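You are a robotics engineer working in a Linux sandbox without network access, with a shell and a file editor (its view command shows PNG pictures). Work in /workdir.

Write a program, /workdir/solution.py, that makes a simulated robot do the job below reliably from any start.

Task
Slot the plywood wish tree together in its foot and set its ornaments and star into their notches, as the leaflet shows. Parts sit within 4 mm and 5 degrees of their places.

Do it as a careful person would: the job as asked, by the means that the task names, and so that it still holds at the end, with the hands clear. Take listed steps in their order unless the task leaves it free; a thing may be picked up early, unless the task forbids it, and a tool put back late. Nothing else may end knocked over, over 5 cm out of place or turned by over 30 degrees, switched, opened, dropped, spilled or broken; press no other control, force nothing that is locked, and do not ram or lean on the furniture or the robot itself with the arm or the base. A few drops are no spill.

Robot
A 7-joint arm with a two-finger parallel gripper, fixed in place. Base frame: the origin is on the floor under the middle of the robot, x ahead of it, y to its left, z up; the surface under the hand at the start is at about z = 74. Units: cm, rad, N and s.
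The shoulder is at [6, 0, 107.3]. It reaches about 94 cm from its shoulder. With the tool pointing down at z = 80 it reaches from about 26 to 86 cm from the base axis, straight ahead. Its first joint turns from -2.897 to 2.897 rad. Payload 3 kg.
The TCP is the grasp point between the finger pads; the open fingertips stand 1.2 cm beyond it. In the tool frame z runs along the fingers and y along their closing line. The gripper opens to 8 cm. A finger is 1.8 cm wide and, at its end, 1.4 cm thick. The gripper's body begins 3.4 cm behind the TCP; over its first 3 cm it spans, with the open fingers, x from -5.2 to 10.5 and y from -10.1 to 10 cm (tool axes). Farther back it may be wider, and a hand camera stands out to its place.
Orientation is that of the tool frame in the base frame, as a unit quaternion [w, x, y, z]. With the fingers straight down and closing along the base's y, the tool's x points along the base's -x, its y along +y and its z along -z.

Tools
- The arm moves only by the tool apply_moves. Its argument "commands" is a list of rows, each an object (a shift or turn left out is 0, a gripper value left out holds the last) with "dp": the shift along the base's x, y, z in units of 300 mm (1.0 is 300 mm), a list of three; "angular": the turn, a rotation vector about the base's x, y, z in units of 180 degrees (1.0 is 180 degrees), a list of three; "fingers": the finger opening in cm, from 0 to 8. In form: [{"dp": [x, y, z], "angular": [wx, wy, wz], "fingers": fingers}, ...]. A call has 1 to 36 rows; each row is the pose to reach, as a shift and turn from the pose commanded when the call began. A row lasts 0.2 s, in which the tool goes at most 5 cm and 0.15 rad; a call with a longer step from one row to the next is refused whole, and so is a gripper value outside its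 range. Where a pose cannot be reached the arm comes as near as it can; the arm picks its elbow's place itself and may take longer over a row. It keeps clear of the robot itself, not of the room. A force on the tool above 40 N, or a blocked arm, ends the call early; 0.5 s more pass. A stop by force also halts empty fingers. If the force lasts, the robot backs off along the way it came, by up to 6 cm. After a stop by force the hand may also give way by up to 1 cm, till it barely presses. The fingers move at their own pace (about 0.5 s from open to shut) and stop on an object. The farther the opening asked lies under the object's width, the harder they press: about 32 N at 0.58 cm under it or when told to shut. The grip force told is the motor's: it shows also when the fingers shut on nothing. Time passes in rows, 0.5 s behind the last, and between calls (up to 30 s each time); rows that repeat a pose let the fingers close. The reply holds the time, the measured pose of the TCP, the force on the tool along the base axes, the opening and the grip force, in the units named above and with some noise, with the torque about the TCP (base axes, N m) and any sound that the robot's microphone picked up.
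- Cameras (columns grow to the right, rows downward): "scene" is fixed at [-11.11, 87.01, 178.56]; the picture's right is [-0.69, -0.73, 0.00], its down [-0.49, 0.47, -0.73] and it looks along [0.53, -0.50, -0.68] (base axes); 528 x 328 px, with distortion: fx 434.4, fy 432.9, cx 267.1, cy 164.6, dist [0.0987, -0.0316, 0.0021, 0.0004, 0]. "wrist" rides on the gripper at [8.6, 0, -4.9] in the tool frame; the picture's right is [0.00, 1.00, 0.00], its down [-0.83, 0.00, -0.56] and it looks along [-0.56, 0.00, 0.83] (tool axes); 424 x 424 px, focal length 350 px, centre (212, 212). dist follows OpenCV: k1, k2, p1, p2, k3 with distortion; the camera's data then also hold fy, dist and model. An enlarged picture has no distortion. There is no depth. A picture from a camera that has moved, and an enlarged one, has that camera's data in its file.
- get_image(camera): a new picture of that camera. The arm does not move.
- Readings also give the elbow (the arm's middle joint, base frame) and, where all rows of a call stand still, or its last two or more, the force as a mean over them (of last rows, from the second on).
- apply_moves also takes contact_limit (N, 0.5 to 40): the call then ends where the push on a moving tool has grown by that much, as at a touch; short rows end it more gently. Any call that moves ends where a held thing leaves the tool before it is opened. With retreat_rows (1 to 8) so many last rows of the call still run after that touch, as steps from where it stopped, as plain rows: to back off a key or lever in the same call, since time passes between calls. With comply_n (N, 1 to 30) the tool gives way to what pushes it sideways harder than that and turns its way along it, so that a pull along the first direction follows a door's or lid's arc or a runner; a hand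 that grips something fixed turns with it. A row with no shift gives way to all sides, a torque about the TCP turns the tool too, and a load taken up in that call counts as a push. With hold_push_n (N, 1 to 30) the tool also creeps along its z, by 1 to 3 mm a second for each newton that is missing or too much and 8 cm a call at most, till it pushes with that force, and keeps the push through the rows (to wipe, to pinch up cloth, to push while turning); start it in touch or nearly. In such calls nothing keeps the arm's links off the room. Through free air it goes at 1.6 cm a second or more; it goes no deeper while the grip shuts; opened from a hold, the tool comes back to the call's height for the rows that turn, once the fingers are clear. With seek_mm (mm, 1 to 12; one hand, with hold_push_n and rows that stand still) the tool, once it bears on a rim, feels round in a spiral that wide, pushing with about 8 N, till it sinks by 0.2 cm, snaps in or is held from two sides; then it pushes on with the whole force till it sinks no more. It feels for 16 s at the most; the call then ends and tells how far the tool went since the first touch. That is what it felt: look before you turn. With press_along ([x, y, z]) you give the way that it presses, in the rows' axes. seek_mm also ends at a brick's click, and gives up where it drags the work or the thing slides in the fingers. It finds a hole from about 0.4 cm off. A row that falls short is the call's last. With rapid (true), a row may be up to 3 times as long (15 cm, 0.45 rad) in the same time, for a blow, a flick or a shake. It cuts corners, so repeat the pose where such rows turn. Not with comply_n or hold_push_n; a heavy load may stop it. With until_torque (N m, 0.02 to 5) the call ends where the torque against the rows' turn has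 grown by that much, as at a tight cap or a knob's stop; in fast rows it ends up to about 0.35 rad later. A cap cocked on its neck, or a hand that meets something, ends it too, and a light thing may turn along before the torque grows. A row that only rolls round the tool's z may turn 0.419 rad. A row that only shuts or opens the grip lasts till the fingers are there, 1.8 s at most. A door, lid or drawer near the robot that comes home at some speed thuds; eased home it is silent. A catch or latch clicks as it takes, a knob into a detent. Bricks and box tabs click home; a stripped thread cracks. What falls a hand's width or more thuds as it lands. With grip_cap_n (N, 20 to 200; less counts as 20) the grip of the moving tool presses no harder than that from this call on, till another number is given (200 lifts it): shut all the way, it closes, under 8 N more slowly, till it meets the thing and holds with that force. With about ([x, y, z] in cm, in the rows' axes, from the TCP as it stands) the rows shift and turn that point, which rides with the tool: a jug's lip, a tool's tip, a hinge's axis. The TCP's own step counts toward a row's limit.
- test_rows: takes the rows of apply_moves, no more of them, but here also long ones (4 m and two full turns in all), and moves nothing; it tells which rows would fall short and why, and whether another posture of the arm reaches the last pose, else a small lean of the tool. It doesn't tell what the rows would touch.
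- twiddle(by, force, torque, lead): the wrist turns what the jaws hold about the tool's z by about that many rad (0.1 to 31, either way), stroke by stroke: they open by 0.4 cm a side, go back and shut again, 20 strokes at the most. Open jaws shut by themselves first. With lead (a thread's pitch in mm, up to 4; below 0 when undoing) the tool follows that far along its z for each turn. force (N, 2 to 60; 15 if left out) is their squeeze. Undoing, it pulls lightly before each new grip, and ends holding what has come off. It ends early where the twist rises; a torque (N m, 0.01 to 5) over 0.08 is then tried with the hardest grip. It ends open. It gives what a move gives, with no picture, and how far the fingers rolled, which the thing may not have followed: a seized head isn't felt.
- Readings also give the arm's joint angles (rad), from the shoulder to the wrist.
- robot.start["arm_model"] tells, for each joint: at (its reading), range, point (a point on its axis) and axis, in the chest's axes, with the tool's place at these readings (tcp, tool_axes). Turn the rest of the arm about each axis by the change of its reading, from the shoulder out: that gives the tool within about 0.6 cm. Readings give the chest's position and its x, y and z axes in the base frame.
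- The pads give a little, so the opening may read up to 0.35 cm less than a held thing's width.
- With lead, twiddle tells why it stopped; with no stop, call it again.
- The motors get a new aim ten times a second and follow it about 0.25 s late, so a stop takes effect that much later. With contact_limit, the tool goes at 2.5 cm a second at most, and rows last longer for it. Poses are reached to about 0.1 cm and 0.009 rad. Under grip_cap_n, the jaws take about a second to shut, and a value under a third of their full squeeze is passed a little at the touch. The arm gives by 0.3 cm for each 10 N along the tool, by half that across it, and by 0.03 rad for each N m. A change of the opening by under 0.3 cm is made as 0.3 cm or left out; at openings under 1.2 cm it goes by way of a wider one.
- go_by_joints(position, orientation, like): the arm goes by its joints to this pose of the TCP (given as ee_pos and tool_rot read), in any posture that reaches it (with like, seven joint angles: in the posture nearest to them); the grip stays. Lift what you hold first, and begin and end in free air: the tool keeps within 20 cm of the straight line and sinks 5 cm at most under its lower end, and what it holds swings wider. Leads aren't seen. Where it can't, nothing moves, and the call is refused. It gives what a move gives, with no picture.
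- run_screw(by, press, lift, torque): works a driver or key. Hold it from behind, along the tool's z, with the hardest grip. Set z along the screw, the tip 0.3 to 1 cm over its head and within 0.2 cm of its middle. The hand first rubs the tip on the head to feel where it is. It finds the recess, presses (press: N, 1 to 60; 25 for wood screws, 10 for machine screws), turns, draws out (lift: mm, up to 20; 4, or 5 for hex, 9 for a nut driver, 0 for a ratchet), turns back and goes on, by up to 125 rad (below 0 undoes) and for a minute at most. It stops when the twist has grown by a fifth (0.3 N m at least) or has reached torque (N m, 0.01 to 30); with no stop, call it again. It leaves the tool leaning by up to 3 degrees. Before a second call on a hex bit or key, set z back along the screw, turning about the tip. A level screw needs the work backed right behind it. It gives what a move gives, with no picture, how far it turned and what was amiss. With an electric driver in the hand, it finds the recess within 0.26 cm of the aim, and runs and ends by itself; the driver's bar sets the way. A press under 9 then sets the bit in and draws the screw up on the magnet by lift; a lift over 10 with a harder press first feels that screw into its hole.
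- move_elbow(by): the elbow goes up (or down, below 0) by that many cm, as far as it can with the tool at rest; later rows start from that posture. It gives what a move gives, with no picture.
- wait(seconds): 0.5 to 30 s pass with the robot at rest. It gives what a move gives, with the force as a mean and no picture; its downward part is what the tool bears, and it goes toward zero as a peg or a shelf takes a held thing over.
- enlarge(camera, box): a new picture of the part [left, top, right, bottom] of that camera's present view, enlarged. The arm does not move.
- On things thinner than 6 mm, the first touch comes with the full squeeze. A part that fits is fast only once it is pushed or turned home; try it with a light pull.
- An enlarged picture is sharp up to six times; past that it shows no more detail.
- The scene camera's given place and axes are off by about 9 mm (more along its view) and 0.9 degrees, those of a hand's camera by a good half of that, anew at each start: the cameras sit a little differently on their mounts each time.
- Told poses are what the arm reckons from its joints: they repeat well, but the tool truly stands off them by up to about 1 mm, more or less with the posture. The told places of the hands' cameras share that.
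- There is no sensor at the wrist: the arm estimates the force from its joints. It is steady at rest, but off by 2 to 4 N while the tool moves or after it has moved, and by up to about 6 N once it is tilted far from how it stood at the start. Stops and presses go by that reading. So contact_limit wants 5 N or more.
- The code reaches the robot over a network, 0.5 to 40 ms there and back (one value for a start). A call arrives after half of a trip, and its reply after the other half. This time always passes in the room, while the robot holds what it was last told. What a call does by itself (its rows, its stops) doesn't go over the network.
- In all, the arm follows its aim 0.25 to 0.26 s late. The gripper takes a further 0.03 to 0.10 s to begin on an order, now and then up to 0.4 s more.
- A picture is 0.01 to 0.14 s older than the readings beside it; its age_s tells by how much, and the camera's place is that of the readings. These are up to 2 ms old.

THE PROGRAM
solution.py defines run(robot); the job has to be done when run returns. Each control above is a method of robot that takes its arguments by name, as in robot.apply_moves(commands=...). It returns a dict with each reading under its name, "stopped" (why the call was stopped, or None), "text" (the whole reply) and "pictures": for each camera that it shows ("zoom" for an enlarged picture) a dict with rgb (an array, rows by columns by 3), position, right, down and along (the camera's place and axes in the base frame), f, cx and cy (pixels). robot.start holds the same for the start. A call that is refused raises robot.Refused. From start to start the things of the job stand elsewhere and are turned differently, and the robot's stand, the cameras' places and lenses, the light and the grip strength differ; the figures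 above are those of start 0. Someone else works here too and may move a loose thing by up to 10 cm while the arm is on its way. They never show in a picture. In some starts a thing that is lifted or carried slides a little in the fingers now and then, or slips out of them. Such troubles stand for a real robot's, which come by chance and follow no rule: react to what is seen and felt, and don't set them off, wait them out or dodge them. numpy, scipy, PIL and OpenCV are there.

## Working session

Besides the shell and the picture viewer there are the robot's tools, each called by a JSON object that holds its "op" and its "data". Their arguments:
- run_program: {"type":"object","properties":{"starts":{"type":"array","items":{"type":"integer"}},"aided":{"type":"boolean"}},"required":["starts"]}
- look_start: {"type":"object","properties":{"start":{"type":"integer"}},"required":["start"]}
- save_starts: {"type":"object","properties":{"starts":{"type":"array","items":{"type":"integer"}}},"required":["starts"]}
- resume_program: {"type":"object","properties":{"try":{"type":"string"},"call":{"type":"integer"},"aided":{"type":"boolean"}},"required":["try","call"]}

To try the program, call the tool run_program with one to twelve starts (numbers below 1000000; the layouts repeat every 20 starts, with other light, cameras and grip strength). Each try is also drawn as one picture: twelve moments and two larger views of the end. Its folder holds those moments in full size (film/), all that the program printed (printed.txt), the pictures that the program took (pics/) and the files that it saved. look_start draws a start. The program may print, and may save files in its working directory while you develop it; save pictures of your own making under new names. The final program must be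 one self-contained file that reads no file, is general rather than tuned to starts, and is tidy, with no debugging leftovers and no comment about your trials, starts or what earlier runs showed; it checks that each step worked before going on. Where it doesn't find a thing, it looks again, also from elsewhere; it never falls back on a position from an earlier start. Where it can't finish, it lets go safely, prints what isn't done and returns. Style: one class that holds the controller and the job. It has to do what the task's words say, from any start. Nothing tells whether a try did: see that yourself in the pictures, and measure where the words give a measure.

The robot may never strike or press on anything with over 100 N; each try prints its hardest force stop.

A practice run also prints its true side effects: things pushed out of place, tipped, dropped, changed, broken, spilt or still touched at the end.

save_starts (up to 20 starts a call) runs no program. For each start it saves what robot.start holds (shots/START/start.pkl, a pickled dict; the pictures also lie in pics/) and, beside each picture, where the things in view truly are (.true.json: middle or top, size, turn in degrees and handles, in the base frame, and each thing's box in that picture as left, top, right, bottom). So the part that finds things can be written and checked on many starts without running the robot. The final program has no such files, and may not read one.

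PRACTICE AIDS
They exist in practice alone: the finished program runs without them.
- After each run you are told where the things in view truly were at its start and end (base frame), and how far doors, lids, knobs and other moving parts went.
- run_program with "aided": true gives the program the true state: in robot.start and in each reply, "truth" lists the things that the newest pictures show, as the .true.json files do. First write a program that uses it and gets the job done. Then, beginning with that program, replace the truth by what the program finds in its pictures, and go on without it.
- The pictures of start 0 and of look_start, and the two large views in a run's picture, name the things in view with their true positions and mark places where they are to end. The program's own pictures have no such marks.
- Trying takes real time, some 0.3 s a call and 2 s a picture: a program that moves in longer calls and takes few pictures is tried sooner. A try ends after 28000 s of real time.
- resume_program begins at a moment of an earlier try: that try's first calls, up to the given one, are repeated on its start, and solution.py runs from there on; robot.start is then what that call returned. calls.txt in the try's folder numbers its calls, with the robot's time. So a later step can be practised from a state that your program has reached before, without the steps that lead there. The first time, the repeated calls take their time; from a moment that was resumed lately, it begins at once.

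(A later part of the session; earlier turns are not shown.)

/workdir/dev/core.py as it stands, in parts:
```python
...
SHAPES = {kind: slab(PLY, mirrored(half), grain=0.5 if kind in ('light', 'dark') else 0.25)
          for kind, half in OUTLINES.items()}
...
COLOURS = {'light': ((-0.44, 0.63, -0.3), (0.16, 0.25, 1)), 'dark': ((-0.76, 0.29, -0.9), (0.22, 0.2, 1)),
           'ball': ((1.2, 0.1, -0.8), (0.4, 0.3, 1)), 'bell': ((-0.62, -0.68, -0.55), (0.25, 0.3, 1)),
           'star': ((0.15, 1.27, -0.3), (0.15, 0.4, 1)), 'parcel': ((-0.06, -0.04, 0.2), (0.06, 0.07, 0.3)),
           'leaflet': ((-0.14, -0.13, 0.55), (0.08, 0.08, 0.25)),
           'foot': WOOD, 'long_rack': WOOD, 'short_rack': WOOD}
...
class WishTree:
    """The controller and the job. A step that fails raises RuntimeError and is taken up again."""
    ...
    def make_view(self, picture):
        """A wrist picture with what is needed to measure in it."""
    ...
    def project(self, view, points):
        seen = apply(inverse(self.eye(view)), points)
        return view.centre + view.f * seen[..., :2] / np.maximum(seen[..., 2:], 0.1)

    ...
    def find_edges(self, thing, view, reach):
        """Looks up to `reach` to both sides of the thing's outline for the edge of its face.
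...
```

{"op": "run_program", "data": {"starts": [5]}}

```text
start 5: the program ran to its end; ended at 234 s after 196 calls; force stops 0; side effects: wt dark is still touched; picture: runs/013_start5/film.png
truly, at the start (base frame, cm): tree foot middle [71.7, 12.2, 75.3], turned 150.0 degrees; light green tree panel middle [72.1, 40.8, 83.1], turned -101.0 degrees; dark green tree panel middle [69.9, -17.5, 84.9], turned -124.0 degrees; ball ornament middle [51.1, 36.5, 76.9], turned -97.0 degrees; bell ornament middle [50.3, 29.9, 76.9], turned -97.0 degrees; parcel ornament middle [49.4, 23.4, 76.9], turned -97.0 degrees; parcel ornament middle [51.5, 11.8, 76.9], turned -88.0 degrees; star ornament middle [51.7, 5.2, 77.4], turned -88.0 degrees; ball ornament middle [51.9, -1.4, 76.9], turned -88.0 degrees; bell ornament middle [52.2, -8.0, 76.9], turned -88.0 degrees; ornament holder middle [51.8, 1.9, 74.8], turned -88.0 degrees; panel holder middle [69.9, -17.5, 75.2], turned -124.0 degrees
truly, at the end (base frame, cm): tree foot middle [71.6, 12.1, 75.3], turned 150.0 degrees; light green tree panel middle [71.6, 12.1, 83.3], turned -30.0 degrees; dark green tree panel middle [71.5, 12.2, 103.4], turned -120.0 degrees; ball ornament middle [51.1, 36.5, 76.9], turned -97.0 degrees; bell ornament middle [50.3, 29.9, 76.9], turned -97.0 degrees; parcel ornament middle [49.4, 23.4, 76.9], turned -97.0 degrees; parcel ornament middle [51.5, 11.8, 76.9], turned -88.0 degrees; star ornament middle [51.7, 5.2, 77.4], turned -88.0 degrees; ball ornament middle [51.9, -1.4, 76.9], turned -88.0 degrees; bell ornament middle [52.2, -8.0, 76.9], turned -88.0 degrees; leaflet middle [93.8, 18.0, 87.3], turned -91.0 degrees; ornament holder middle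 [51.8, 1.9, 74.8], turned -88.0 degrees
light: 0.9 mm and 0.1 degrees off its seat, 0.94
Traceback (most recent call last):
  File "solution.py", line 1083, in run
    try: d.run()
         ~~~~~^^
  File "solution.py", line 1028, in run
    self.place(choice[0])
    ~~~~~~~~~~^^^^^^^^^^^
  File "solution.py", line 1072, in f
    r = getattr(WishTree, name)(s, *a, **k)
  File "solution.py", line 1007, in place
    raise RuntimeError(f'the {part.kind} does not go in')
RuntimeError: the dark does not go in
```

```bash
cd /workdir; cut -c1-150 runs/013_start5/log.txt | grep -v '^ *[0-9]* *  at.* q ' | head -135 | awk 'NR<=110'
```

```text
   0  >survey
   4     at [ 41.41 -13.69 117.98] e [-0.04  0.   -0.02] F [-0.2, -1.0, 0.4] w 7.99 
   7   detect foot v1 1.00 [71.88 12.57 75.38]
   9     at [ 43.31   7.1  118.01] e [-0.02 -0.02  0.01] F [1.5, -2.0, 0.4] w 7.99 
  15   detect leaflet v2 0.98 [91.73 18.44 87.23]
  15   detect light v2 0.79 [72.32 41.08 74.88]
  15   detect light v3 0.83 [72.1  41.31 74.84]
  15   detect dark v2 0.78 [ 70.45 -17.17  74.48]
  15   detect dark v4 0.83 [ 70.44 -17.34  74.6 ]
  15   >calibrate foot
  22    fit foot v5 0.94 [72.03 12.61 75.19] d [ 0.16  0.05 -0.19] [-0.05  0.04 -0.02]
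  22    fit foot v5 0.94 [72.03 12.61 75.19] d [-0. -0.  0.] [-0.  0. -0.]
  22    fit foot v5 0.85 [72.03 12.61 75.18] d [ 0.16  0.04 -0.2 ] [-0.03  0.01 -0.01]
  22    fit foot v5 0.85 [72.03 12.61 75.18] d [ 0.  0. -0.] [-0. -0. -0.]
  25    fit foot v6 0.99 [71.67 12.85 75.28] d [-0.36  0.24  0.09] [ 0.1  -0.15  0.02]
  25    fit foot v6 0.99 [71.67 12.85 75.28] d [0. 0. 0.] [ 0. -0.  0.]
  25    fit foot v6 0.90 [71.67 12.85 75.28] d [-0.36  0.24  0.09] [ 0.09 -0.15  0.02]
  25    fit foot v6 0.90 [71.67 12.85 75.28] d [-0.  0.  0.] [-0. -0. -0.]
  30    fit foot v7 0.98 [72.02 12.63 74.96] d [ 0.35 -0.23 -0.32] [-0.11 -0.08  0.03]
  30    fit foot v7 0.98 [72.02 12.63 74.96] d [0. 0. 0.] [-0.  0.  0.]
  30    fit foot v7 0.88 [72.02 12.63 74.97] d [ 0.35 -0.23 -0.31] [-0.13 -0.06  0.03]
  30    fit foot v7 0.88 [72.02 12.63 74.97] d [ 0.  0. -0.] [-0.  0.  0.]
  34    fit foot v8 1.00 [72.21 12.17 75.19] d [ 0.19 -0.46  0.23] [-0.06  0.01 -0.02]
  34    fit foot v8 1.00 [72.21 12.17 75.19] d [-0.  0.  0.] [-0.  0. -0.]
  34    fit foot v8 0.91 [72.21 12.17 75.19] d [ 0.19 -0.46  0.22] [-0.07  0.01 -0.02]
  34    fit foot v8 0.91 [72.21 12.17 75.19] d [ 0.  0. -0.] [-0. -0. -0.]
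  38    fit foot v9 0.99 [72.   12.56 75.42] d [-0.21  0.39  0.23] [ 0.04  0.14 -0.07]
  38    fit foot v9 0.99 [72.   12.56 75.42] d [-0. -0.  0.] [-0.  0. -0.]
  38    fit foot v9 0.90 [72.01 12.56 75.42] d [-0.2   0.39  0.23] [ 0.05  0.13 -0.06]
  38    fit foot v9 0.90 [72.01 12.56 75.42] d [-0. -0.  0.] [0. 0. 0.]
  38    >solve_camera foot 
  38     <solve_camera 0.48
  38    <calibrate 1.0
  38   fit leaflet v2 0.99 [91.39 18.03 87.16] d [-0.33 -0.41 -0.07] [0.22 1.18 0.28]
  38   detect short_rack v2 0.99 [50.02 29.93 74.87]
  38   >read_rack short_rack
  42    detect long_rack v10 0.53 [50.52 33.19 74.65]
  42    detect short_rack v10 0.75 [50.07 29.94 74.67]
  42    detect ball v11 0.90 [50.7  36.43 74.77]
  42    detect bell v11 0.87 [49.89 29.93 74.74]
  42    detect parcel v11 0.97 [49.17 23.39 74.63]
  42   detect short_rack v2 0.89 [51.64 -1.26 74.86]
  42   >read_rack short_rack
  48    detect long_rack v12 0.72 [51.66  1.98 74.7 ]
  48    detect short_rack v12 0.64 [51.74 -1.31 74.73]
  48    detect ball v13 0.90 [51.64 -1.33 74.78]
  48    detect bell v13 0.67 [51.34 -7.71 75.31]
  48    detect star v13 0.90 [51.33  5.19 74.94]
  48    detect parcel v13 0.90 [51.19 11.77 74.82]
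  48   detect short_rack v4 0.57 [ 70.97 -13.55  75.12]
  48   detect short_rack v4 0.57 [ 70.97 -13.55  75.12]
  48  >pick light w7.5/10 
  58   fit light v14 0.99 [71.97 40.88 74.74] d [-0.1  -0.42 -0.11] [-0.07  0.16 -0.01]
  60     at [71.5  40.96 91.91] e [ 0.04 -0.01 -0.01] F [0.1, -0.9, -0.2] w 7.99 
  61     at [71.97 40.86 88.91] e [ 0.01 -0.02 -0.05] F [-0.2, 0.2, 2.0] w 7.99 
  63     at [71.97 40.85 88.92] e [ 0.01 -0.03 -0.04] F [0.1, -0.3, 1.8] w 7.49 
  65  >place light
  65   fit light v15 1.00 [71.97 40.87 77.19] d [ 0.04  0.02 -0.04] [0.   0.02 0.12]
  71   fit light v16 0.97 [71.49 12.36 77.94] d [-0.  0. -0.] [ 0.06 -0.08 -0.06]
  71   fit foot v17 1.00 [71.58 12.22 75.22] d [ 0.02 -0.01  0.03] [-0.03 -0.07  0.02]
  71   >lower  2.30
  72      at [71.55 12.17 91.42] e [-0.02  0.03 -0.02] F [-0.4, -2.1, 1.8] w 7.49 
  74      at [71.61 12.07 91.09] e [-0.02 -0.01 -0.05] F [0.2, -1.0, -0.2] w 7.49 
  75      at [71.62 12.07 90.8 ] e [-0.02 -0.02 -0.04] F [-0.4, -2.7, -1.0] w 7.49 
  76      at [71.64 12.1  90.74] e [-0.01  0.    0.2 ] F [-0.2, -2.1, 3.0] w 7.49 
  76    <lower 1.6
  77     at [71.63 12.1  91.51] e [-0.02  0.   -0.03] F [0.7, -1.6, 0.0] w 7.49 
  77   fit light v18 0.97 [71.56 12.29 77.35] d [-0.01 -0.02  0.  ] [-0.2   0.13 -0.  ]
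  77   >lower  2.20
  78      at [71.55 12.06 91.32] e [ 0.02 -0.   -0.02] F [0.0, -1.8, -2.3] w 7.49 
  80      at [71.57 12.06 90.99] e [-0.    0.   -0.05] F [0.7, -0.6, -1.0] w 7.49 
  81      at [71.57 12.05 90.74] e [-0.03 -0.01  0.  ] F [0.1, -0.7, 0.3] w 7.49 
  82      at [71.6  12.05 90.38] e [-0.03 -0.01 -0.06] F [1.0, 0.0, -0.7] w 7.49 
  83      at [71.63 12.08 90.13] e [-0.01  0.02 -0.01] F [0.3, -2.9, -0.9] w 7.49 
  84      at [71.62 12.08 89.86] e [-0.02  0.02  0.02] F [1.2, -2.1, 0.2] w 7.49 
  85      at [71.61 12.12 89.52] e [-0.03  0.06 -0.02] F [-0.3, -1.2, -1.4] w 7.49 
  86      at [71.62 12.1  89.18] e [-0.02  0.04 -0.06] F [1.9, -0.9, 0.2] w 7.49 
  87      at [71.68 12.05 89.12] e [ 0.04 -0.01  0.18] F [0.9, -1.5, 5.0] w 7.49 
  88      at [71.74 12.1  89.13] e [0.1  0.04 0.49] F [-0.6, -1.8, 10.4] w 7.49 
  88    <lower -0.01
  89     at [71.71 12.08 89.13] e [0.07 0.02 0.34] F [0.7, -1.9, 6.6] w 7.49 
  91     at [71.71 12.09 89.14] e [0.07 0.03 0.35] F [0.7, -2.2, 1.5] w 7.99 
  94   >inspect 1.04
  97    fit foot+ v19 0.95 [71.49 12.22 75.24] d [-0.09 -0.01  0.02] [0.12 0.38 0.05]
  97    fit foot v19 0.97 [71.52 12.23 75.19] d [ 0.04  0.01 -0.05] [-0.1  -0.18 -0.05]
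  97    fit light v19 0.94 [71.62 12.23 74.9 ] d [ 0.1   0.01 -0.04] [-0.04 -0.23 -0.17]
  97   fit light v20 0.94 [71.62 12.23 74.9 ] d [0.   0.   0.01] [ 0.01 -0.   -0.  ]
  97  >pick dark w2.2/-0 
 102   fit dark v21 0.97 [ 69.8  -17.36  74.69] d [-0.61 -0.05  0.09] [0.2  0.19 0.13]
 103     at [ 69.88 -17.46  97.14] e [ 0.02 -0.04 -0.03] F [-0.8, -0.6, 1.8] w 4.0 
 104     at [ 69.84 -17.43  94.17] e [-0.01 -0.02  0.  ] F [-1.0, -0.9, 1.2] w 4.0 
 106     at [ 69.84 -17.44  94.17] e [-0.01 -0.03  0.  ] F [1.7, -1.1, 0.9] w 2.18 
 108  >place dark
 108   fit dark v22 0.96 [ 69.8  -17.38  77.19] d [0.04 0.05 0.02] [ 0.07 -0.16 -0.04]
 115   fit dark v23 0.97 [71.49 12.16 92.89] d [-0.  0.  0.] [-0.01 -0.02 -0.03]
 115   fit foot+ v24 0.66 [71.4  12.34 75.49] d [-0.13  0.11  0.3 ] [-0.06 -0.07  0.02]
 115   >lower  17.30
 117      at [ 71.4   12.31 111.89] e [-0.01  0.02 -0.05] F [-0.1, -0.8, -0.6] w 2.18 
 118      at [ 71.41  12.35 111.59] e [-0.01  0.06 -0.05] F [1.4, -1.1, -2.6] w 2.18 
 119      at [ 71.4   12.32 111.29] e [-0.02  0.06 -0.05] F [-0.1, -2.5, 1.1] w 2.18 
 120      at [ 71.45  12.32 111.01] e [ 0.03  0.07 -0.03] F [-0.7, -1.7, -1.3] w 2.18 
 121      at [ 71.38  12.21 110.74] e [-0.01 -0.03 -0.  ] F [1.3, -1.3, 0.0] w 2.18 
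 122      at [ 71.37  12.21 110.43] e [-0.02 -0.03 -0.01] F [-1.1, -1.0, 1.1] w 2.18 
 123      at [ 71.36  12.22 110.15] e [-0.03 -0.02  0.01] F [0.9, -1.2, -1.0] w 2.18 
 124      at [ 71.36  12.23 109.84] e [-0.03 -0.01 -0.  ] F [-0.3, -2.2, 0.4] w 2.18 
 126      at [ 71.38  12.23 109.57] e [-0.01 -0.01  0.03] F [1.4, -2.2, -1.4] w 2.18 
 127      at [ 71.36  12.2  109.21] e [-0.03 -0.04 -0.03] F [0.6, -1.9, -1.0] w 2.18 
 128      at [ 71.37  12.22 108.94] e [-0.02 -0.02 -0.  ] F [0.7, 0.5, -1.1] w 2.18 
 129      at [ 71.41  12.22 108.62] e [ 0.02 -0.02 -0.02] F [-0.1, -2.0, 0.5] w 2.18 
 130      at [ 71.4   12.22 108.32] e [ 0.01 -0.02 -0.02] F [-2.0, -1.0, 0.5] w 2.18 
```

```bash
cd /workdir; cat > dev/vw.py <<'E'
import sys,pickle; sys.path.insert(0,'/workdir/dev')
from core import *
np.set_printoptions(precision=2,suppress=True,linewidth=200)
def load(run):
    D=pickle.load(open(f'/workdir/runs/{run}/views.pkl','rb')); return D,WishTree(SimpleNamespace(start=D['start']))
def th(k,p): return SimpleNamespace(kind=k,shape=SHAPES[k],pose=p)
def setup(D,w,n):
    e=D['views'][n]; w.reading=dict(w.reading,width=e['width']); w.camera_error=e['err']; w.table=e['table']; w.table_tint=e['tint'] if e['tint'] is not None else D['views'][-1]['tint']
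    w.things=[th(*t) for t in e['things']]; v=w.make_view(e['pic']); fitted=[]
    for g in e['fits']:
        for k,p in g:
            c=[t for t in w.things if t.kind==k]; t=min(c,key=lambda t:np.linalg.norm((t.pose-p)[:3,3])) if c else th(k,p)
            t.pose=p
            if not any(t is x for x in fitted): fitted.append(t)
    return v,fitted
def draw(w,v,things,sc=1.4):
    im=cv2.resize(v.rgb.astype('u1'),None,fx=sc,fy=sc,interpolation=cv2.INTER_CUBIC)
    for t in things:
        e=w.find_edges(t,v,0.08) if t.kind in COLOURS else None
        if e is None: continue
        for a,m in zip(w.project(v,e[0]),e[2]): cv2.circle(im,tuple(np.round((a+.5)*sc-.5).astype(int)),1,(0,255,255) if abs(m)<max(1.2,.036*e[3]) else (255,0,255),-1)
    return np.ascontiguousarray(im[...,::-1])
if __name__=='__main__':
    ims=[]
    for a in sys.argv[2:]:
        run,n=a.split(':') if ':' in a else (sys.argv[1],a); D,w=load(run); v,f=setup(D,w,int(n)); im=draw(w,v,f or w.things,1.2 if len(sys.argv)<6 else 0.95); cv2.putText(im,a,(3,14),0,.5,(0,255,255),1); ims.append(im)
    H=max(i.shape[0] for i in ims); W=max(i.shape[1] for i in ims); ims=[cv2.copyMakeBorder(i,0,H-i.shape[0],0,W-i.shape[1],0) for i in ims]
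    n=min(4,len(ims))
    while len(ims)%n: ims.append(ims[0]*0)
    cv2.imwrite('/workdir/dev/m.png',np.vstack([np.hstack(ims[k:k+n]) for k in range(0,len(ims),n)]))
E
python3 dev/vw.py 013_start5 13 17 24; awk '$1>130' runs/013_start5/log.txt | grep -B2 -A3 '<lower' | cut -c1-120 | head -24; grep '<lower' runs/013_start5/log.txt | awk '{printf $3" "}'
```

```text
 154      at [ 71.44  12.28 101.72] e [ 0.05  0.04 -0.02] F [0.8, -0.7, 0.1] w 2.18 
 156      at [ 71.4   12.24 101.72] e [ 0.01 -0.    0.28] F [1.3, -1.4, 4.8] w 2.18 
 156    <lower 7.08
 157     at [ 71.42  12.25 102.42] e [ 0.03  0.01 -0.02] F [1.3, -0.7, -1.2] w 2.18 
 157   fit dark v25 0.94 [71.38 12.21 82.95] d [ 0.01  0.01 -0.01] [ 0.06 -0.03  0.03]
 157   >lower  7.68
--
 161      at [ 71.34  12.3  101.72] e [-0.    0.01 -0.01] F [0.9, -2.4, 0.6] w 2.18 
 162      at [ 71.37  12.31 101.72] e [ 0.06 -0.    0.29] F [0.4, -1.5, 5.7] w 2.18 
 162    <lower 7.07
 163     at [ 71.34  12.33 102.4 ] e [ 0.03  0.02 -0.03] F [0.8, -1.5, 0.5] w 2.18 
 163   fit dark v26 0.97 [71.29 12.33 82.95] d [ 0.  0. -0.] [-0.    0.   -0.01]
 163   >lower  7.67
--
 188      at [71.48 12.25 95.99] e [ 0.04  0.01 -0.03] F [0.8, -2.1, -0.2] w 2.18 
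 189      at [71.51 12.24 95.95] e [0.07 0.   0.23] F [0.0, -2.2, 4.7] w 2.18 
 189    <lower 1.3
 190     at [71.45 12.27 96.68] e [ 0.01  0.03 -0.04] F [0.2, -1.7, -1.4] w 2.18 
 190   fit dark v27 0.97 [71.43 12.27 77.24] d [ 0.01  0.   -0.  ] [ 0.06 -0.01  0.01]
 190   >lower  1.90
--
 194      at [71.16 12.41 95.95] e [ 0.04  0.02 -0.  ] F [2.3, -1.8, 1.6] w 2.18 
 195      at [71.14 12.37 95.95] e [ 0.04 -0.    0.3 ] F [1.6, -0.6, 6.4] w 2.18 
 195    <lower 1.3
1.6 -0.01 7.08 7.07 1.3 1.3 1.3 1.33 1.35 1.31 1.32 
```

View /workdir/dev/m.png

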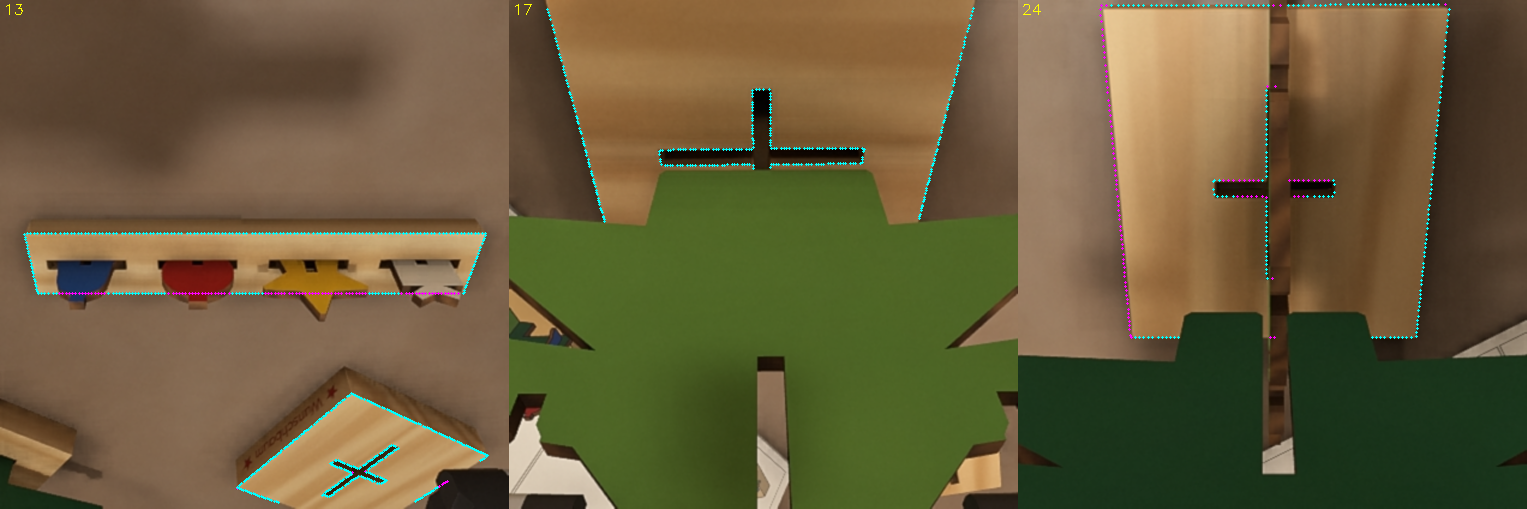

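```bash
cd /workdir/dev; wc -l p0_arm.py p1_head.py p2_vision.py p3_job.py tail.py; cat build.sh; cat p1_head.py
```

```text
  178 p0_arm.py
  225 p1_head.py
  232 p2_vision.py
  397 p3_job.py
   54 tail.py
 1086 total
cd /workdir; cat dev/p1_head.py dev/p0_arm.py dev/p2_vision.py dev/p3_job.py > dev/core.py
if [ "$1" = final ]; then cp dev/core.py solution.py; else cat dev/core.py dev/tail.py > solution.py; fi
python3 -c "import solution" && wc -l solution.py
"""Slots the plywood wish tree together and sets its ornaments and star, as the leaflet shows.

Every thing is a flat slab of known outline. The wrist camera finds a slab by its colour and
measures it by laying the outline on the picture's edges: on the table, in the hand and on the
tree. Parts are held by their cut edges, which keeps the wide hand off the tree and turns their
face to the camera. The tree is turned on the table to bring its far branches within reach.

Units are cm and rad; poses are 4 x 4 matrices in the base frame. In a part's own frame x runs
across it, y up from its lower end and z out of its face.
"""
from itertools import islice, product
from types import SimpleNamespace

import cv2
import numpy as np
from scipy.optimize import least_squares
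from scipy.spatial.transform import Rotation

UP = np.array([0.0, 0.0, 1.0])
SDF_CELL = 0.05


def pose(position=(0, 0, 0), rotation=np.eye(3)):
    result = np.eye(4)
    result[:3, :3], result[:3, 3] = rotation, position
    return result


def turn(axis, angle):
    return pose(rotation=Rotation.from_euler(axis, angle).as_matrix())


def inverse(frame):
    return pose(-frame[:3, :3].T @ frame[:3, 3], frame[:3, :3].T)


def apply(frame, points):
    return np.asarray(points, float) @ frame[:3, :3].T + frame[:3, 3]


def rotation_vector(matrix):
    return Rotation.from_matrix(matrix[:3, :3]).as_rotvec()


def rotation_matrix(vector):
    return cv2.Rodrigues(np.asarray(vector, float))[0]


def shifted(frame, shift):
    return pose(shift) @ frame


def wrap(angle):
    return (angle + np.pi) % (2 * np.pi) - np.pi


def bearing(vector):
    return np.arctan2(vector[1], vector[0])


def mirrored(half):
    """The closed outline of a symmetric part from its right half, listed from the bottom up."""
    return half + [(-x, y) for x, y in reversed(half)]


def rectangle(width, height):
    return mirrored([(width / 2, -height / 2), (width / 2, height / 2)])


def slab(thickness, *loops, grain=0.5):
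    """A flat shape from its outline (anticlockwise) and holes (clockwise).

    It holds points and outward normals along the rim, points inside the face, a cloud of
    surface points about `grain` apart, and a grid of signed distances to the outline.
    """
    loops = [np.array(loop, float) for loop in loops]
    rim, normals = [], []
    for loop in loops:
        for start, end in zip(loop, np.roll(loop, -1, axis=0)):
            length = np.linalg.norm(end - start)
            count = max(1, int(length / (grain / 5)))
            for share in (np.arange(count) + 0.5) / count if length > 0.12 else ():
                rim.append(start + share * (end - start))
                normals.append(np.array([end[1] - start[1], start[0] - end[0]]) / length)
    rim, corner = np.array(rim), loops[0].min(0) - 3
    face = np.zeros(((loops[0].max(0) + 3 - corner) / SDF_CELL).astype(int)[::-1], np.uint8)
    cv2.fillPoly(face, [np.round((loop - corner) / SDF_CELL).astype(np.int32) for loop in loops], 1)
    distance = SDF_CELL * (cv2.distanceTransform(1 - face, cv2.DIST_L2, 5)
                           - cv2.distanceTransform(face, cv2.DIST_L2, 5))
    stride = int(grain / SDF_CELL)
    inner = np.argwhere(distance[::stride, ::stride] < -0.2)[:, ::-1] * stride * SDF_CELL + corner
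    wall = np.vstack([rim[::5], *loops])
    layers = np.linspace(-0.5, 0.5, int(thickness / grain) + 2) * thickness
    cloud = [np.c_[points, np.full(len(points), z)]
             for points, heights in ((wall, layers), (inner[::2], layers[[0, -1]])) for z in heights]
    centre = np.append(inner.mean(0), 0)
    return SimpleNamespace(half=thickness / 2, outline=loops[0], rim=rim, normals=np.array(normals),
                           inner=inner, cloud=np.vstack(cloud), distance=distance, corner=corner,
                           centre=centre, radius=np.linalg.norm(wall - centre[:2], axis=1).max())


def outline_distance(shape, points):
    """Signed distance of points (x, y in the shape's frame) from its outline; below 0 inside."""
    cells = np.round((points[..., :2] - shape.corner) / SDF_CELL)
    within = np.clip(cells, 0, np.array(shape.distance.shape[::-1]) - 1).astype(int)
    return (shape.distance[within[..., 1], within[..., 0]]
            + SDF_CELL * np.linalg.norm(cells - within, axis=-1))


def thin_out(count, most):
    return np.unique(np.linspace(0, count - 1, min(count, most)).astype(int))


def colour_code(rgb):
    """Red against green, green against blue, and brightness, all on a log scale."""
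    logs = np.log(rgb + 8)
    return np.stack([logs[..., 0] - logs[..., 1], logs[..., 1] - logs[..., 2], logs.mean(-1)], -1)


def likeness(codes, colour, tolerance):
    return np.exp(-0.5 * (((codes - colour) / tolerance) ** 2).sum(-1))


def sample(image, pixels):
    pixels = np.nan_to_num(pixels).astype(np.float32)
    return cv2.remap(image, pixels[..., 0], pixels[..., 1], cv2.INTER_LINEAR)


# The kit. Both panels share their lower branches; each half outline starts on the middle line.
PLY = 0.6
LOWER_TIERS = [(10.8, 2.7), (10.8, 5.48), (9.73, 5.67), (9.53, 5.4), (9.53, 4.6), (8.87, 4.6), (8.87, 5.43),
               (8.6, 5.86), (7.8, 6.0), (4.4, 9.0), (7.2, 8.5), (7.2, 11.2)]
TOP_TIER = [(4.3, 11.7), (2.0, 14.2), (3.8, 13.9)]
ORNAMENT_SLOT = [(0.33, 1.3), (0.33, 0.32), (0.54, 0)]
OUTLINES = {
    'light': [(3.8, 0), (4.0, 0.33), (4.0, 3.58), *LOWER_TIERS, (6.12, 11.39), (5.93, 11.12), (5.93, 10.3),
              (5.27, 10.3), (5.27, 11.14), (5.02, 11.57), *TOP_TIER, (1.3, 16.6), (0.53, 16.6),
              (0.33, 16.28), (0.33, 9.2)],
    'dark': [(0.33, 9.22), (0.33, 0.37), (0.53, 0), (2.4, 0), (2.6, 0.35), (2.6, 3.6), *LOWER_TIERS, *TOP_TIER,
             (1.1, 18.0), (1.1, 20.3), (0.53, 20.3), (0.33, 19.98), (0.33, 19.2)],
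    'ball': [*ORNAMENT_SLOT, (0.98, 0.1), (1.47, 0.47), (1.82, 0.93), (2.02, 1.41), (2.08, 1.93), (2.0, 2.6),
             (1.61, 3.32), (1.07, 3.76), (0.5, 4.0), (0.5, 4.5)],
    'bell': [*ORNAMENT_SLOT, (2.1, 0), (2.1, 0.4), (1.6, 1.1), (1.4, 2.8), (1.1, 3.5), (0.4, 3.9), (0.4, 4.5)],
    'parcel': [*ORNAMENT_SLOT, (1.7, 0), (1.7, 3.2), (0.5, 3.2), (1.3, 3.8), (1.0, 4.4), (0, 3.8)],
    'star': [(0.33, 2.0), (0.33, 1.0), (0.53, 0.72), (0.53, 0.57), (1.46, 0), (1.91, 0), (1.44, 1.97),
             (2.85, 3.18), (2.85, 3.51), (0.89, 3.66), (0.14, 5.47)],
}
CROSS = mirrored([(0.34, -2.68), (0.34, -0.34), (4.08, -0.34), (4.08, 0.34), (0.34, 0.34), (0.34, 2.68)])
SHAPES = {kind: slab(PLY, mirrored(half), grain=0.5 if kind in ('light', 'dark') else 0.25)
          for kind, half in OUTLINES.items()}
SHAPES.update(foot=slab(2.6, rectangle(14, 14), CROSS[::-1]), holder=slab(2.4, rectangle(12, 7)),
              long_rack=slab(1.6, rectangle(26.4, 4.5)), short_rack=slab(1.6, rectangle(19.8, 4.5)),
              leaflet=slab(0.2, rectangle(42, 29.7), grain=2.0))

# Face colours as colour codes less the table's, with their tolerances.
WOOD = (0.02, 0.16, 0.35), (0.1, 0.1, 0.2)
COLOURS = {'light': ((-0.44, 0.63, -0.3), (0.16, 0.25, 1)), 'dark': ((-0.76, 0.29, -0.9), (0.22, 0.2, 1)),
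           'ball': ((1.2, 0.1, -0.8), (0.4, 0.3, 1)), 'bell': ((-0.62, -0.68, -0.55), (0.25, 0.3, 1)),
           'star': ((0.15, 1.27, -0.3), (0.15, 0.4, 1)), 'parcel': ((-0.06, -0.04, 0.2), (0.06, 0.07, 0.3)),
           'leaflet': ((-0.14, -0.13, 0.55), (0.08, 0.08, 0.25)),
           'foot': WOOD, 'long_rack': WOOD, 'short_rack': WOOD}

# Ways to rest: the ranges of the face's slope, of the turn in its plane and of the height over the table.
FLAT = (0, 0), (0, 0), (0, 0)
STANDING = (np.pi / 2, np.pi / 2), (0, 0), (0.75, 0.75)
LEANING = (1.1, 1.1), (0, 0), (0, 0)
FALLEN = (0, 1.6), (-np.pi, np.pi), (0, 2.6)

# How far a fit may shift and turn a thing, along and about the axes that are given with it.
ON_TABLE = 2, 2, 1, 0.01, 0.01, 0.3
UPRIGHT = 2, 2, 0.5, 0.02, 0.02, 0.3
FREE = 2, 2, 2, 0.3, 0.3, 0.3
IN_HAND = 0.5, 0.2, 0.5, 0.05, 0.1, 0.015

# The hand, in the tool frame.
FINGER = slab(1.85, [(0, -3.4), (2.6, -3.4), (2.6, -2.3), (1.48, -0.55), (1.48, 1.2), (0, 1.2)], grain=0.3)
SIDE_ON = turn('x', np.pi / 2)
HAND = [(slab(20.5, mirrored([(3, -10.5), (2.5, -8), (1.85, -3.4)]), grain=1.0), SIDE_ON),
        (slab(2.8, [(-5.2, -8.2), (3, -10), (9, -8.4), (11, -6.9), (9.5, -4.8), (7.5, -6.1), (0, -4.4),
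                    (-5.2, -4.4)], grain=0.7), SIDE_ON),
        (slab(3.5, [(8.8 * np.cos(a), 8.8 * np.sin(a)) for a in np.arange(12) * np.pi / 6], grain=1.5),
         pose((0, 0, -12.75))),
        (slab(14, [(5.5 * np.cos(a), 5.5 * np.sin(a)) for a in np.arange(12) * np.pi / 6], grain=1.5),
         pose((0, 0, -21)))]
PADDING = 0.5
DOWNWARD = turn('y', np.pi)
CAMERA_PITCH = 0.6
OTHER_FACE = turn('y', np.pi)


def grips(height, pad, width, opening, tilts, rolls=(0,)):
    """Holds across a part's width, with the camera before its face.

    The point `pad` (tool x, z) lies on the part's middle line at `height`; the hand leans away
    from the face by a tilt and sideways by a roll, both in degrees.
    """
    upright = pose(rotation=[[0, -1, 0], [0, 0, -1], [1, 0, 0]])
    return [SimpleNamespace(width=width, opening=opening,
                            tool=pose((0, height, 0)) @ turn('z', np.radians(roll)) @ turn('x', np.radians(tilt))
                            @ upright @ pose((-pad[0], 0, -pad[1])))
            for roll in rolls for tilt in tilts]


# Holds in order of preference: with the middle of the pads, or with their tips.
MIDDLE, TIP = (0, 0.33), (0, 1.2)
GRIPS = {
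    'light': grips(13.9, MIDDLE, 7.55, 8, (10, 20, 28, 36, 45, 52)),
    'dark': grips(19.15, MIDDLE, 2.2, 4, (0, 10, 20, 30, 40)),
    'ball': grips(2.15, MIDDLE, 4.15, 5.2, (30, 36)) + grips(4.07, TIP, 1.0, 2.2, (18, 26))
            + grips(4.17, TIP, 1.0, 2.2, (18,), (8, -8, 15, -15)),
    'bell': grips(2.3, MIDDLE, 3.1, 4.6, (30, 36)) + grips(3.98, TIP, 0.8, 2.2, (18, 26)),
    'parcel': grips(2.6, MIDDLE, 3.4, 4.2, (25, 18, 32)),
    'star': grips(3.35, MIDDLE, 5.7, 6.5, (10, 0, 20, 30)),
}

# The leaflet's steps. A seat: the part, what it sits in, where, and how far above that it is clear.
ACROSS = turn('y', np.pi / 2)
STEPS = [
    [('light', 'foot', pose((0, 0, -0.3)) @ SIDE_ON, 2.3)],
    [('dark', 'foot', pose((0, 0, -0.3)) @ SIDE_ON @ ACROSS, 17.3)],
    [(kind, panel, pose((x, 3.3, 0)) @ ACROSS, 3.0)
     for kind, panel in (('bell', 'dark'), ('ball', 'light')) for x in (-9.2, 9.2)],
    [('parcel', 'light', pose((x, 9.0, 0)) @ ACROSS, 3.0) for x in (-5.6, 5.6)],
    [('star', 'dark', pose((0, 17.2, 0)) @ ACROSS, 3.5)],
]
```

```bash
cd /workdir/dev; cat p0_arm.py
```

```text
class WishTree:
    """The controller and the job. A step that fails raises RuntimeError and is taken up again."""

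    def __init__(self, robot):
        self.robot, self.reading = robot, robot.start
        self.aim = self.tool()
        self.opening = 8.0

        model = robot.start['arm_model']
        chest = pose(robot.start['chest position'], np.transpose(robot.start['chest axes']))
        self.rest_angles = np.array(model['at'])
        self.joint_axes = np.array(model['axis']) @ chest[:3, :3].T
        self.joint_points = apply(chest, model['point'])
        self.rest_tool = chest @ pose(model['tcp'], np.transpose(model['tool_axes']))
        self.joint_limits = np.transpose(model['range']) + [[0.12], [-0.12]]
        self.joint_limits[0, 3] = 0.72  # Below this the elbow is all but straight.
        self.shoulder = self.joint_points[0]
        self.hand_cloud = np.vstack([apply(place, shape.cloud) for shape, place in HAND])

        self.camera_in_tool = inverse(self.aim) @ self.camera_pose(robot.start['pictures']['wrist'])
        self.camera_error = np.eye(4)
        self.table, self.table_tint = 74.0, None

        self.things = []
        self.held = self.in_hand = self.grip = None
        self.steps = [[SimpleNamespace(kind=kind, bearer=bearer, offset=offset, rise=rise, part=None)
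                       for kind, bearer, offset, rise in step] for step in STEPS]

    # ------------------------------------------------------------------ the arm

    def tool(self):
        w, x, y, z = self.reading['tool_rot']
        return pose(self.reading['ee_pos'], Rotation.from_quat([x, y, z, w]).as_matrix())

    def azimuth(self, point):
        return bearing(point - self.shoulder)

    def stance(self, tool):
        """A tool pose as position, lean from straight down, and heading within the wrist's range."""
        axis = np.cross(-UP, tool[:3, 2])
        lean = axis / (np.linalg.norm(axis) + 1e-9) * np.arccos(np.clip(-tool[2, 2], -1, 1))
        middle = self.azimuth(tool[:3, 3]) + np.pi / 4
        return np.r_[tool[:3, 3], lean, middle + wrap(bearing(rotation_matrix(-lean) @ -tool[:3, 0]) - middle)]

    def posture(self, tool):
        """Joint angles that reach the pose with room to spare, or None."""
        ahead = self.azimuth(tool[:3, 3])
        angles = np.clip([ahead, 0.2, 0, 1.8, 0, 1.0, ahead - self.stance(tool)[6]], *self.joint_limits)
        for _ in range(40):
            frame, axes, points = np.eye(4), [], []
            for angle, axis, point in zip(angles - self.rest_angles, self.joint_axes, self.joint_points):
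                axes.append(frame[:3, :3] @ axis)
                points.append(apply(frame, point))
                rotation = rotation_matrix(axis * angle)
                frame = frame @ pose(point - rotation @ point, rotation)
            frame = frame @ self.rest_tool
            miss = np.r_[(tool - frame)[:3, 3] / 30, rotation_vector(tool[:3, :3] @ frame[:3, :3].T)]
            if np.linalg.norm(miss) < 0.002:
                return angles
            slopes = np.c_[np.cross(axes, frame[:3, 3] - points) / 30, axes]
            step = slopes @ np.linalg.solve(slopes.T @ slopes + 0.001 * np.eye(6), miss)
            angles = np.clip(angles + step * min(1, 0.4 / np.abs(step).max()), *self.joint_limits)
        return None

    def gap(self, points, padding, others):
        """The least distance between padded points and the things; 3 cm and more count alike."""
        least = 3.0
        for thing in others:
            local = apply(inverse(thing.pose), points)
            beyond = np.abs(local[:, 2]) - thing.shape.half
            near = (beyond < 4) & (np.abs(local - thing.shape.centre).max(1) < thing.shape.radius + 4)
            if near.any():
                sides = np.c_[outline_distance(thing.shape, local[near]), beyond[near]]
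                distance = np.linalg.norm(np.maximum(sides, 0), axis=1) + np.minimum(sides.max(1), 0)
                least = min(least, (distance - padding[near]).min())
        return least

    def clearance(self, tool, opening, spare=None, load=None):
        """How far the hand and its load (points in the tool frame) keep off all but the spared thing."""
        clouds = [apply(finger.pose, FINGER.cloud) for finger in self.fingers(np.eye(4), opening)]
        points = apply(tool, np.vstack([self.hand_cloud, *clouds] + ([] if load is None else [load])))
        padding = PADDING * (np.arange(len(points)) < len(self.hand_cloud))
        others = [thing for thing in self.things if thing is not spare]
        return min((points[:, 2] - padding).min() - self.table, self.gap(points, padding, others))

    def line(self, start, goal, pace=4.0):
        """Poses, one a row, that ease from one pose to the other at up to `pace` cm a row."""
        first, last = self.stance(start), self.stance(goal)
        change = last - first
        turning = np.linalg.norm(change[3:6]) + abs(change[6])
        count = int(np.ceil(np.pi / 2 * max(np.linalg.norm(change[:3]) / pace, turning / 0.13, 1e-3)))
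        stances = first + change * (1 - np.cos(np.arange(1, count + 1) * np.pi / count))[:, None] / 2
        return [pose(s[:3], rotation_matrix(s[3:6])) @ turn('z', s[6]) @ DOWNWARD for s in stances]

    def rows(self, poses):
        return [{'dp': ((target - self.aim)[:3, 3] / 30).tolist(), 'fingers': self.opening,
                 'angular': (rotation_vector(target[:3, :3] @ self.aim[:3, :3].T) / np.pi).tolist()}
                for target in poses]

    def follow(self, poses, rest=1):
        """Runs through the poses and rests at the last; raises if the arm is stopped or loses its load."""
        poses = list(poses) + [poses[-1]] * rest
        for first in range(0, len(poses), 20):
            batch = poses[first:first + 20]
            self.reading = self.robot.apply_moves(commands=self.rows(batch))
            off = inverse(batch[-1]) @ self.tool()
            astray = np.linalg.norm(off[:3, 3]) > 1.0 or np.linalg.norm(rotation_vector(off)) > 0.06
            self.aim = self.tool() if self.reading['stopped'] or astray else batch[-1]
            if self.held:
                self.held.pose = self.tool() @ self.in_hand
                if self.reading['width'] < 0.4:
                    self.lose(self.held)
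            if self.reading['stopped'] or astray:
                raise RuntimeError(self.reading['stopped'] or 'the arm fell short of its pose')

    def move(self, goal, pace=1.0, rest=1):
        self.follow(self.line(self.aim, goal, pace), rest)

    def set_fingers(self, opening):
        self.opening = float(opening)
        self.follow([self.aim], rest=3)

    def drawn_in(self, tool, extra):
        """The pose, drawn toward the shoulder as far as reaching it takes, and by `extra` more."""
        inward = np.append((self.shoulder - tool[:3, 3])[:2], 0)
        for distance in np.arange(0, np.linalg.norm(inward) - 32, 2.0):
            if self.posture(shifted(tool, inward / np.linalg.norm(inward) * distance)) is not None:
                return shifted(tool, inward / np.linalg.norm(inward) * (distance + extra))
        return tool

    def routes(self, goal):
        """Ways to the goal that keep clear of the known things, the lowest first."""
        load = None if self.held is None else apply(self.in_hand, self.held.shape.cloud)
        opening = self.opening if self.held is None else self.reading['width']
        ends = [self.aim, goal]
        end_gaps = [self.clearance(end, opening, self.held, load) for end in ends]

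        def clear(tool):
            allowed = min(1.5, *(gap - 0.3 + 0.1 * np.linalg.norm((tool - end)[:3, 3])
                                 for gap, end in zip(end_gaps, ends)))
            return self.clearance(tool, opening, self.held, load) >= allowed

        for extra in (0, 5, 12):
            for level in (0, 10, 15, 20, 26, 32, 38, 44):
                corners = [self.drawn_in(shifted(end, UP * max(0, self.table + level - end[2, 3])), extra)
                           for end in ends] if level else []
                legs = list(zip([self.aim] + corners, corners + [goal]))
                if all(clear(tool) for leg in legs for tool in self.line(*leg, pace=2.5)):
                    yield [tool for leg in legs for tool in self.line(*leg)]

    def in_reach(self, poses):
        reply = self.robot.test_rows(commands=self.rows([poses[k] for k in thin_out(len(poses), 30)]))
        return 'fall short' not in reply['text']

    def unwind(self):
        """Takes the arm up into free air and there into its plainest posture."""
        free = self.drawn_in(shifted(self.aim, UP * max(0, self.table + 46 - self.aim[2, 3])), 10)
        route = next(self.routes(free), None)
        angles = self.posture(free)
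        if route is None or angles is None:
            raise RuntimeError('no way up into free air')
        self.follow(route)
        x, y, z, w = Rotation.from_matrix(free[:3, :3]).as_quat()
        self.reading = self.robot.go_by_joints(position=free[:3, 3].tolist(), orientation=[w, x, y, z],
                                               like=angles.tolist())
        self.aim = self.tool()

    def travel(self, goal, then=()):
        """Goes to the goal round the known things, in a posture that also reaches the poses `then`."""
        for attempt in range(2):
            for route in islice(self.routes(goal), 6):
                if self.in_reach(route + list(then)):
                    return self.follow(route, rest=2)
            if attempt == 0:
                self.unwind()
        raise RuntimeError('found no free way for the arm')
```

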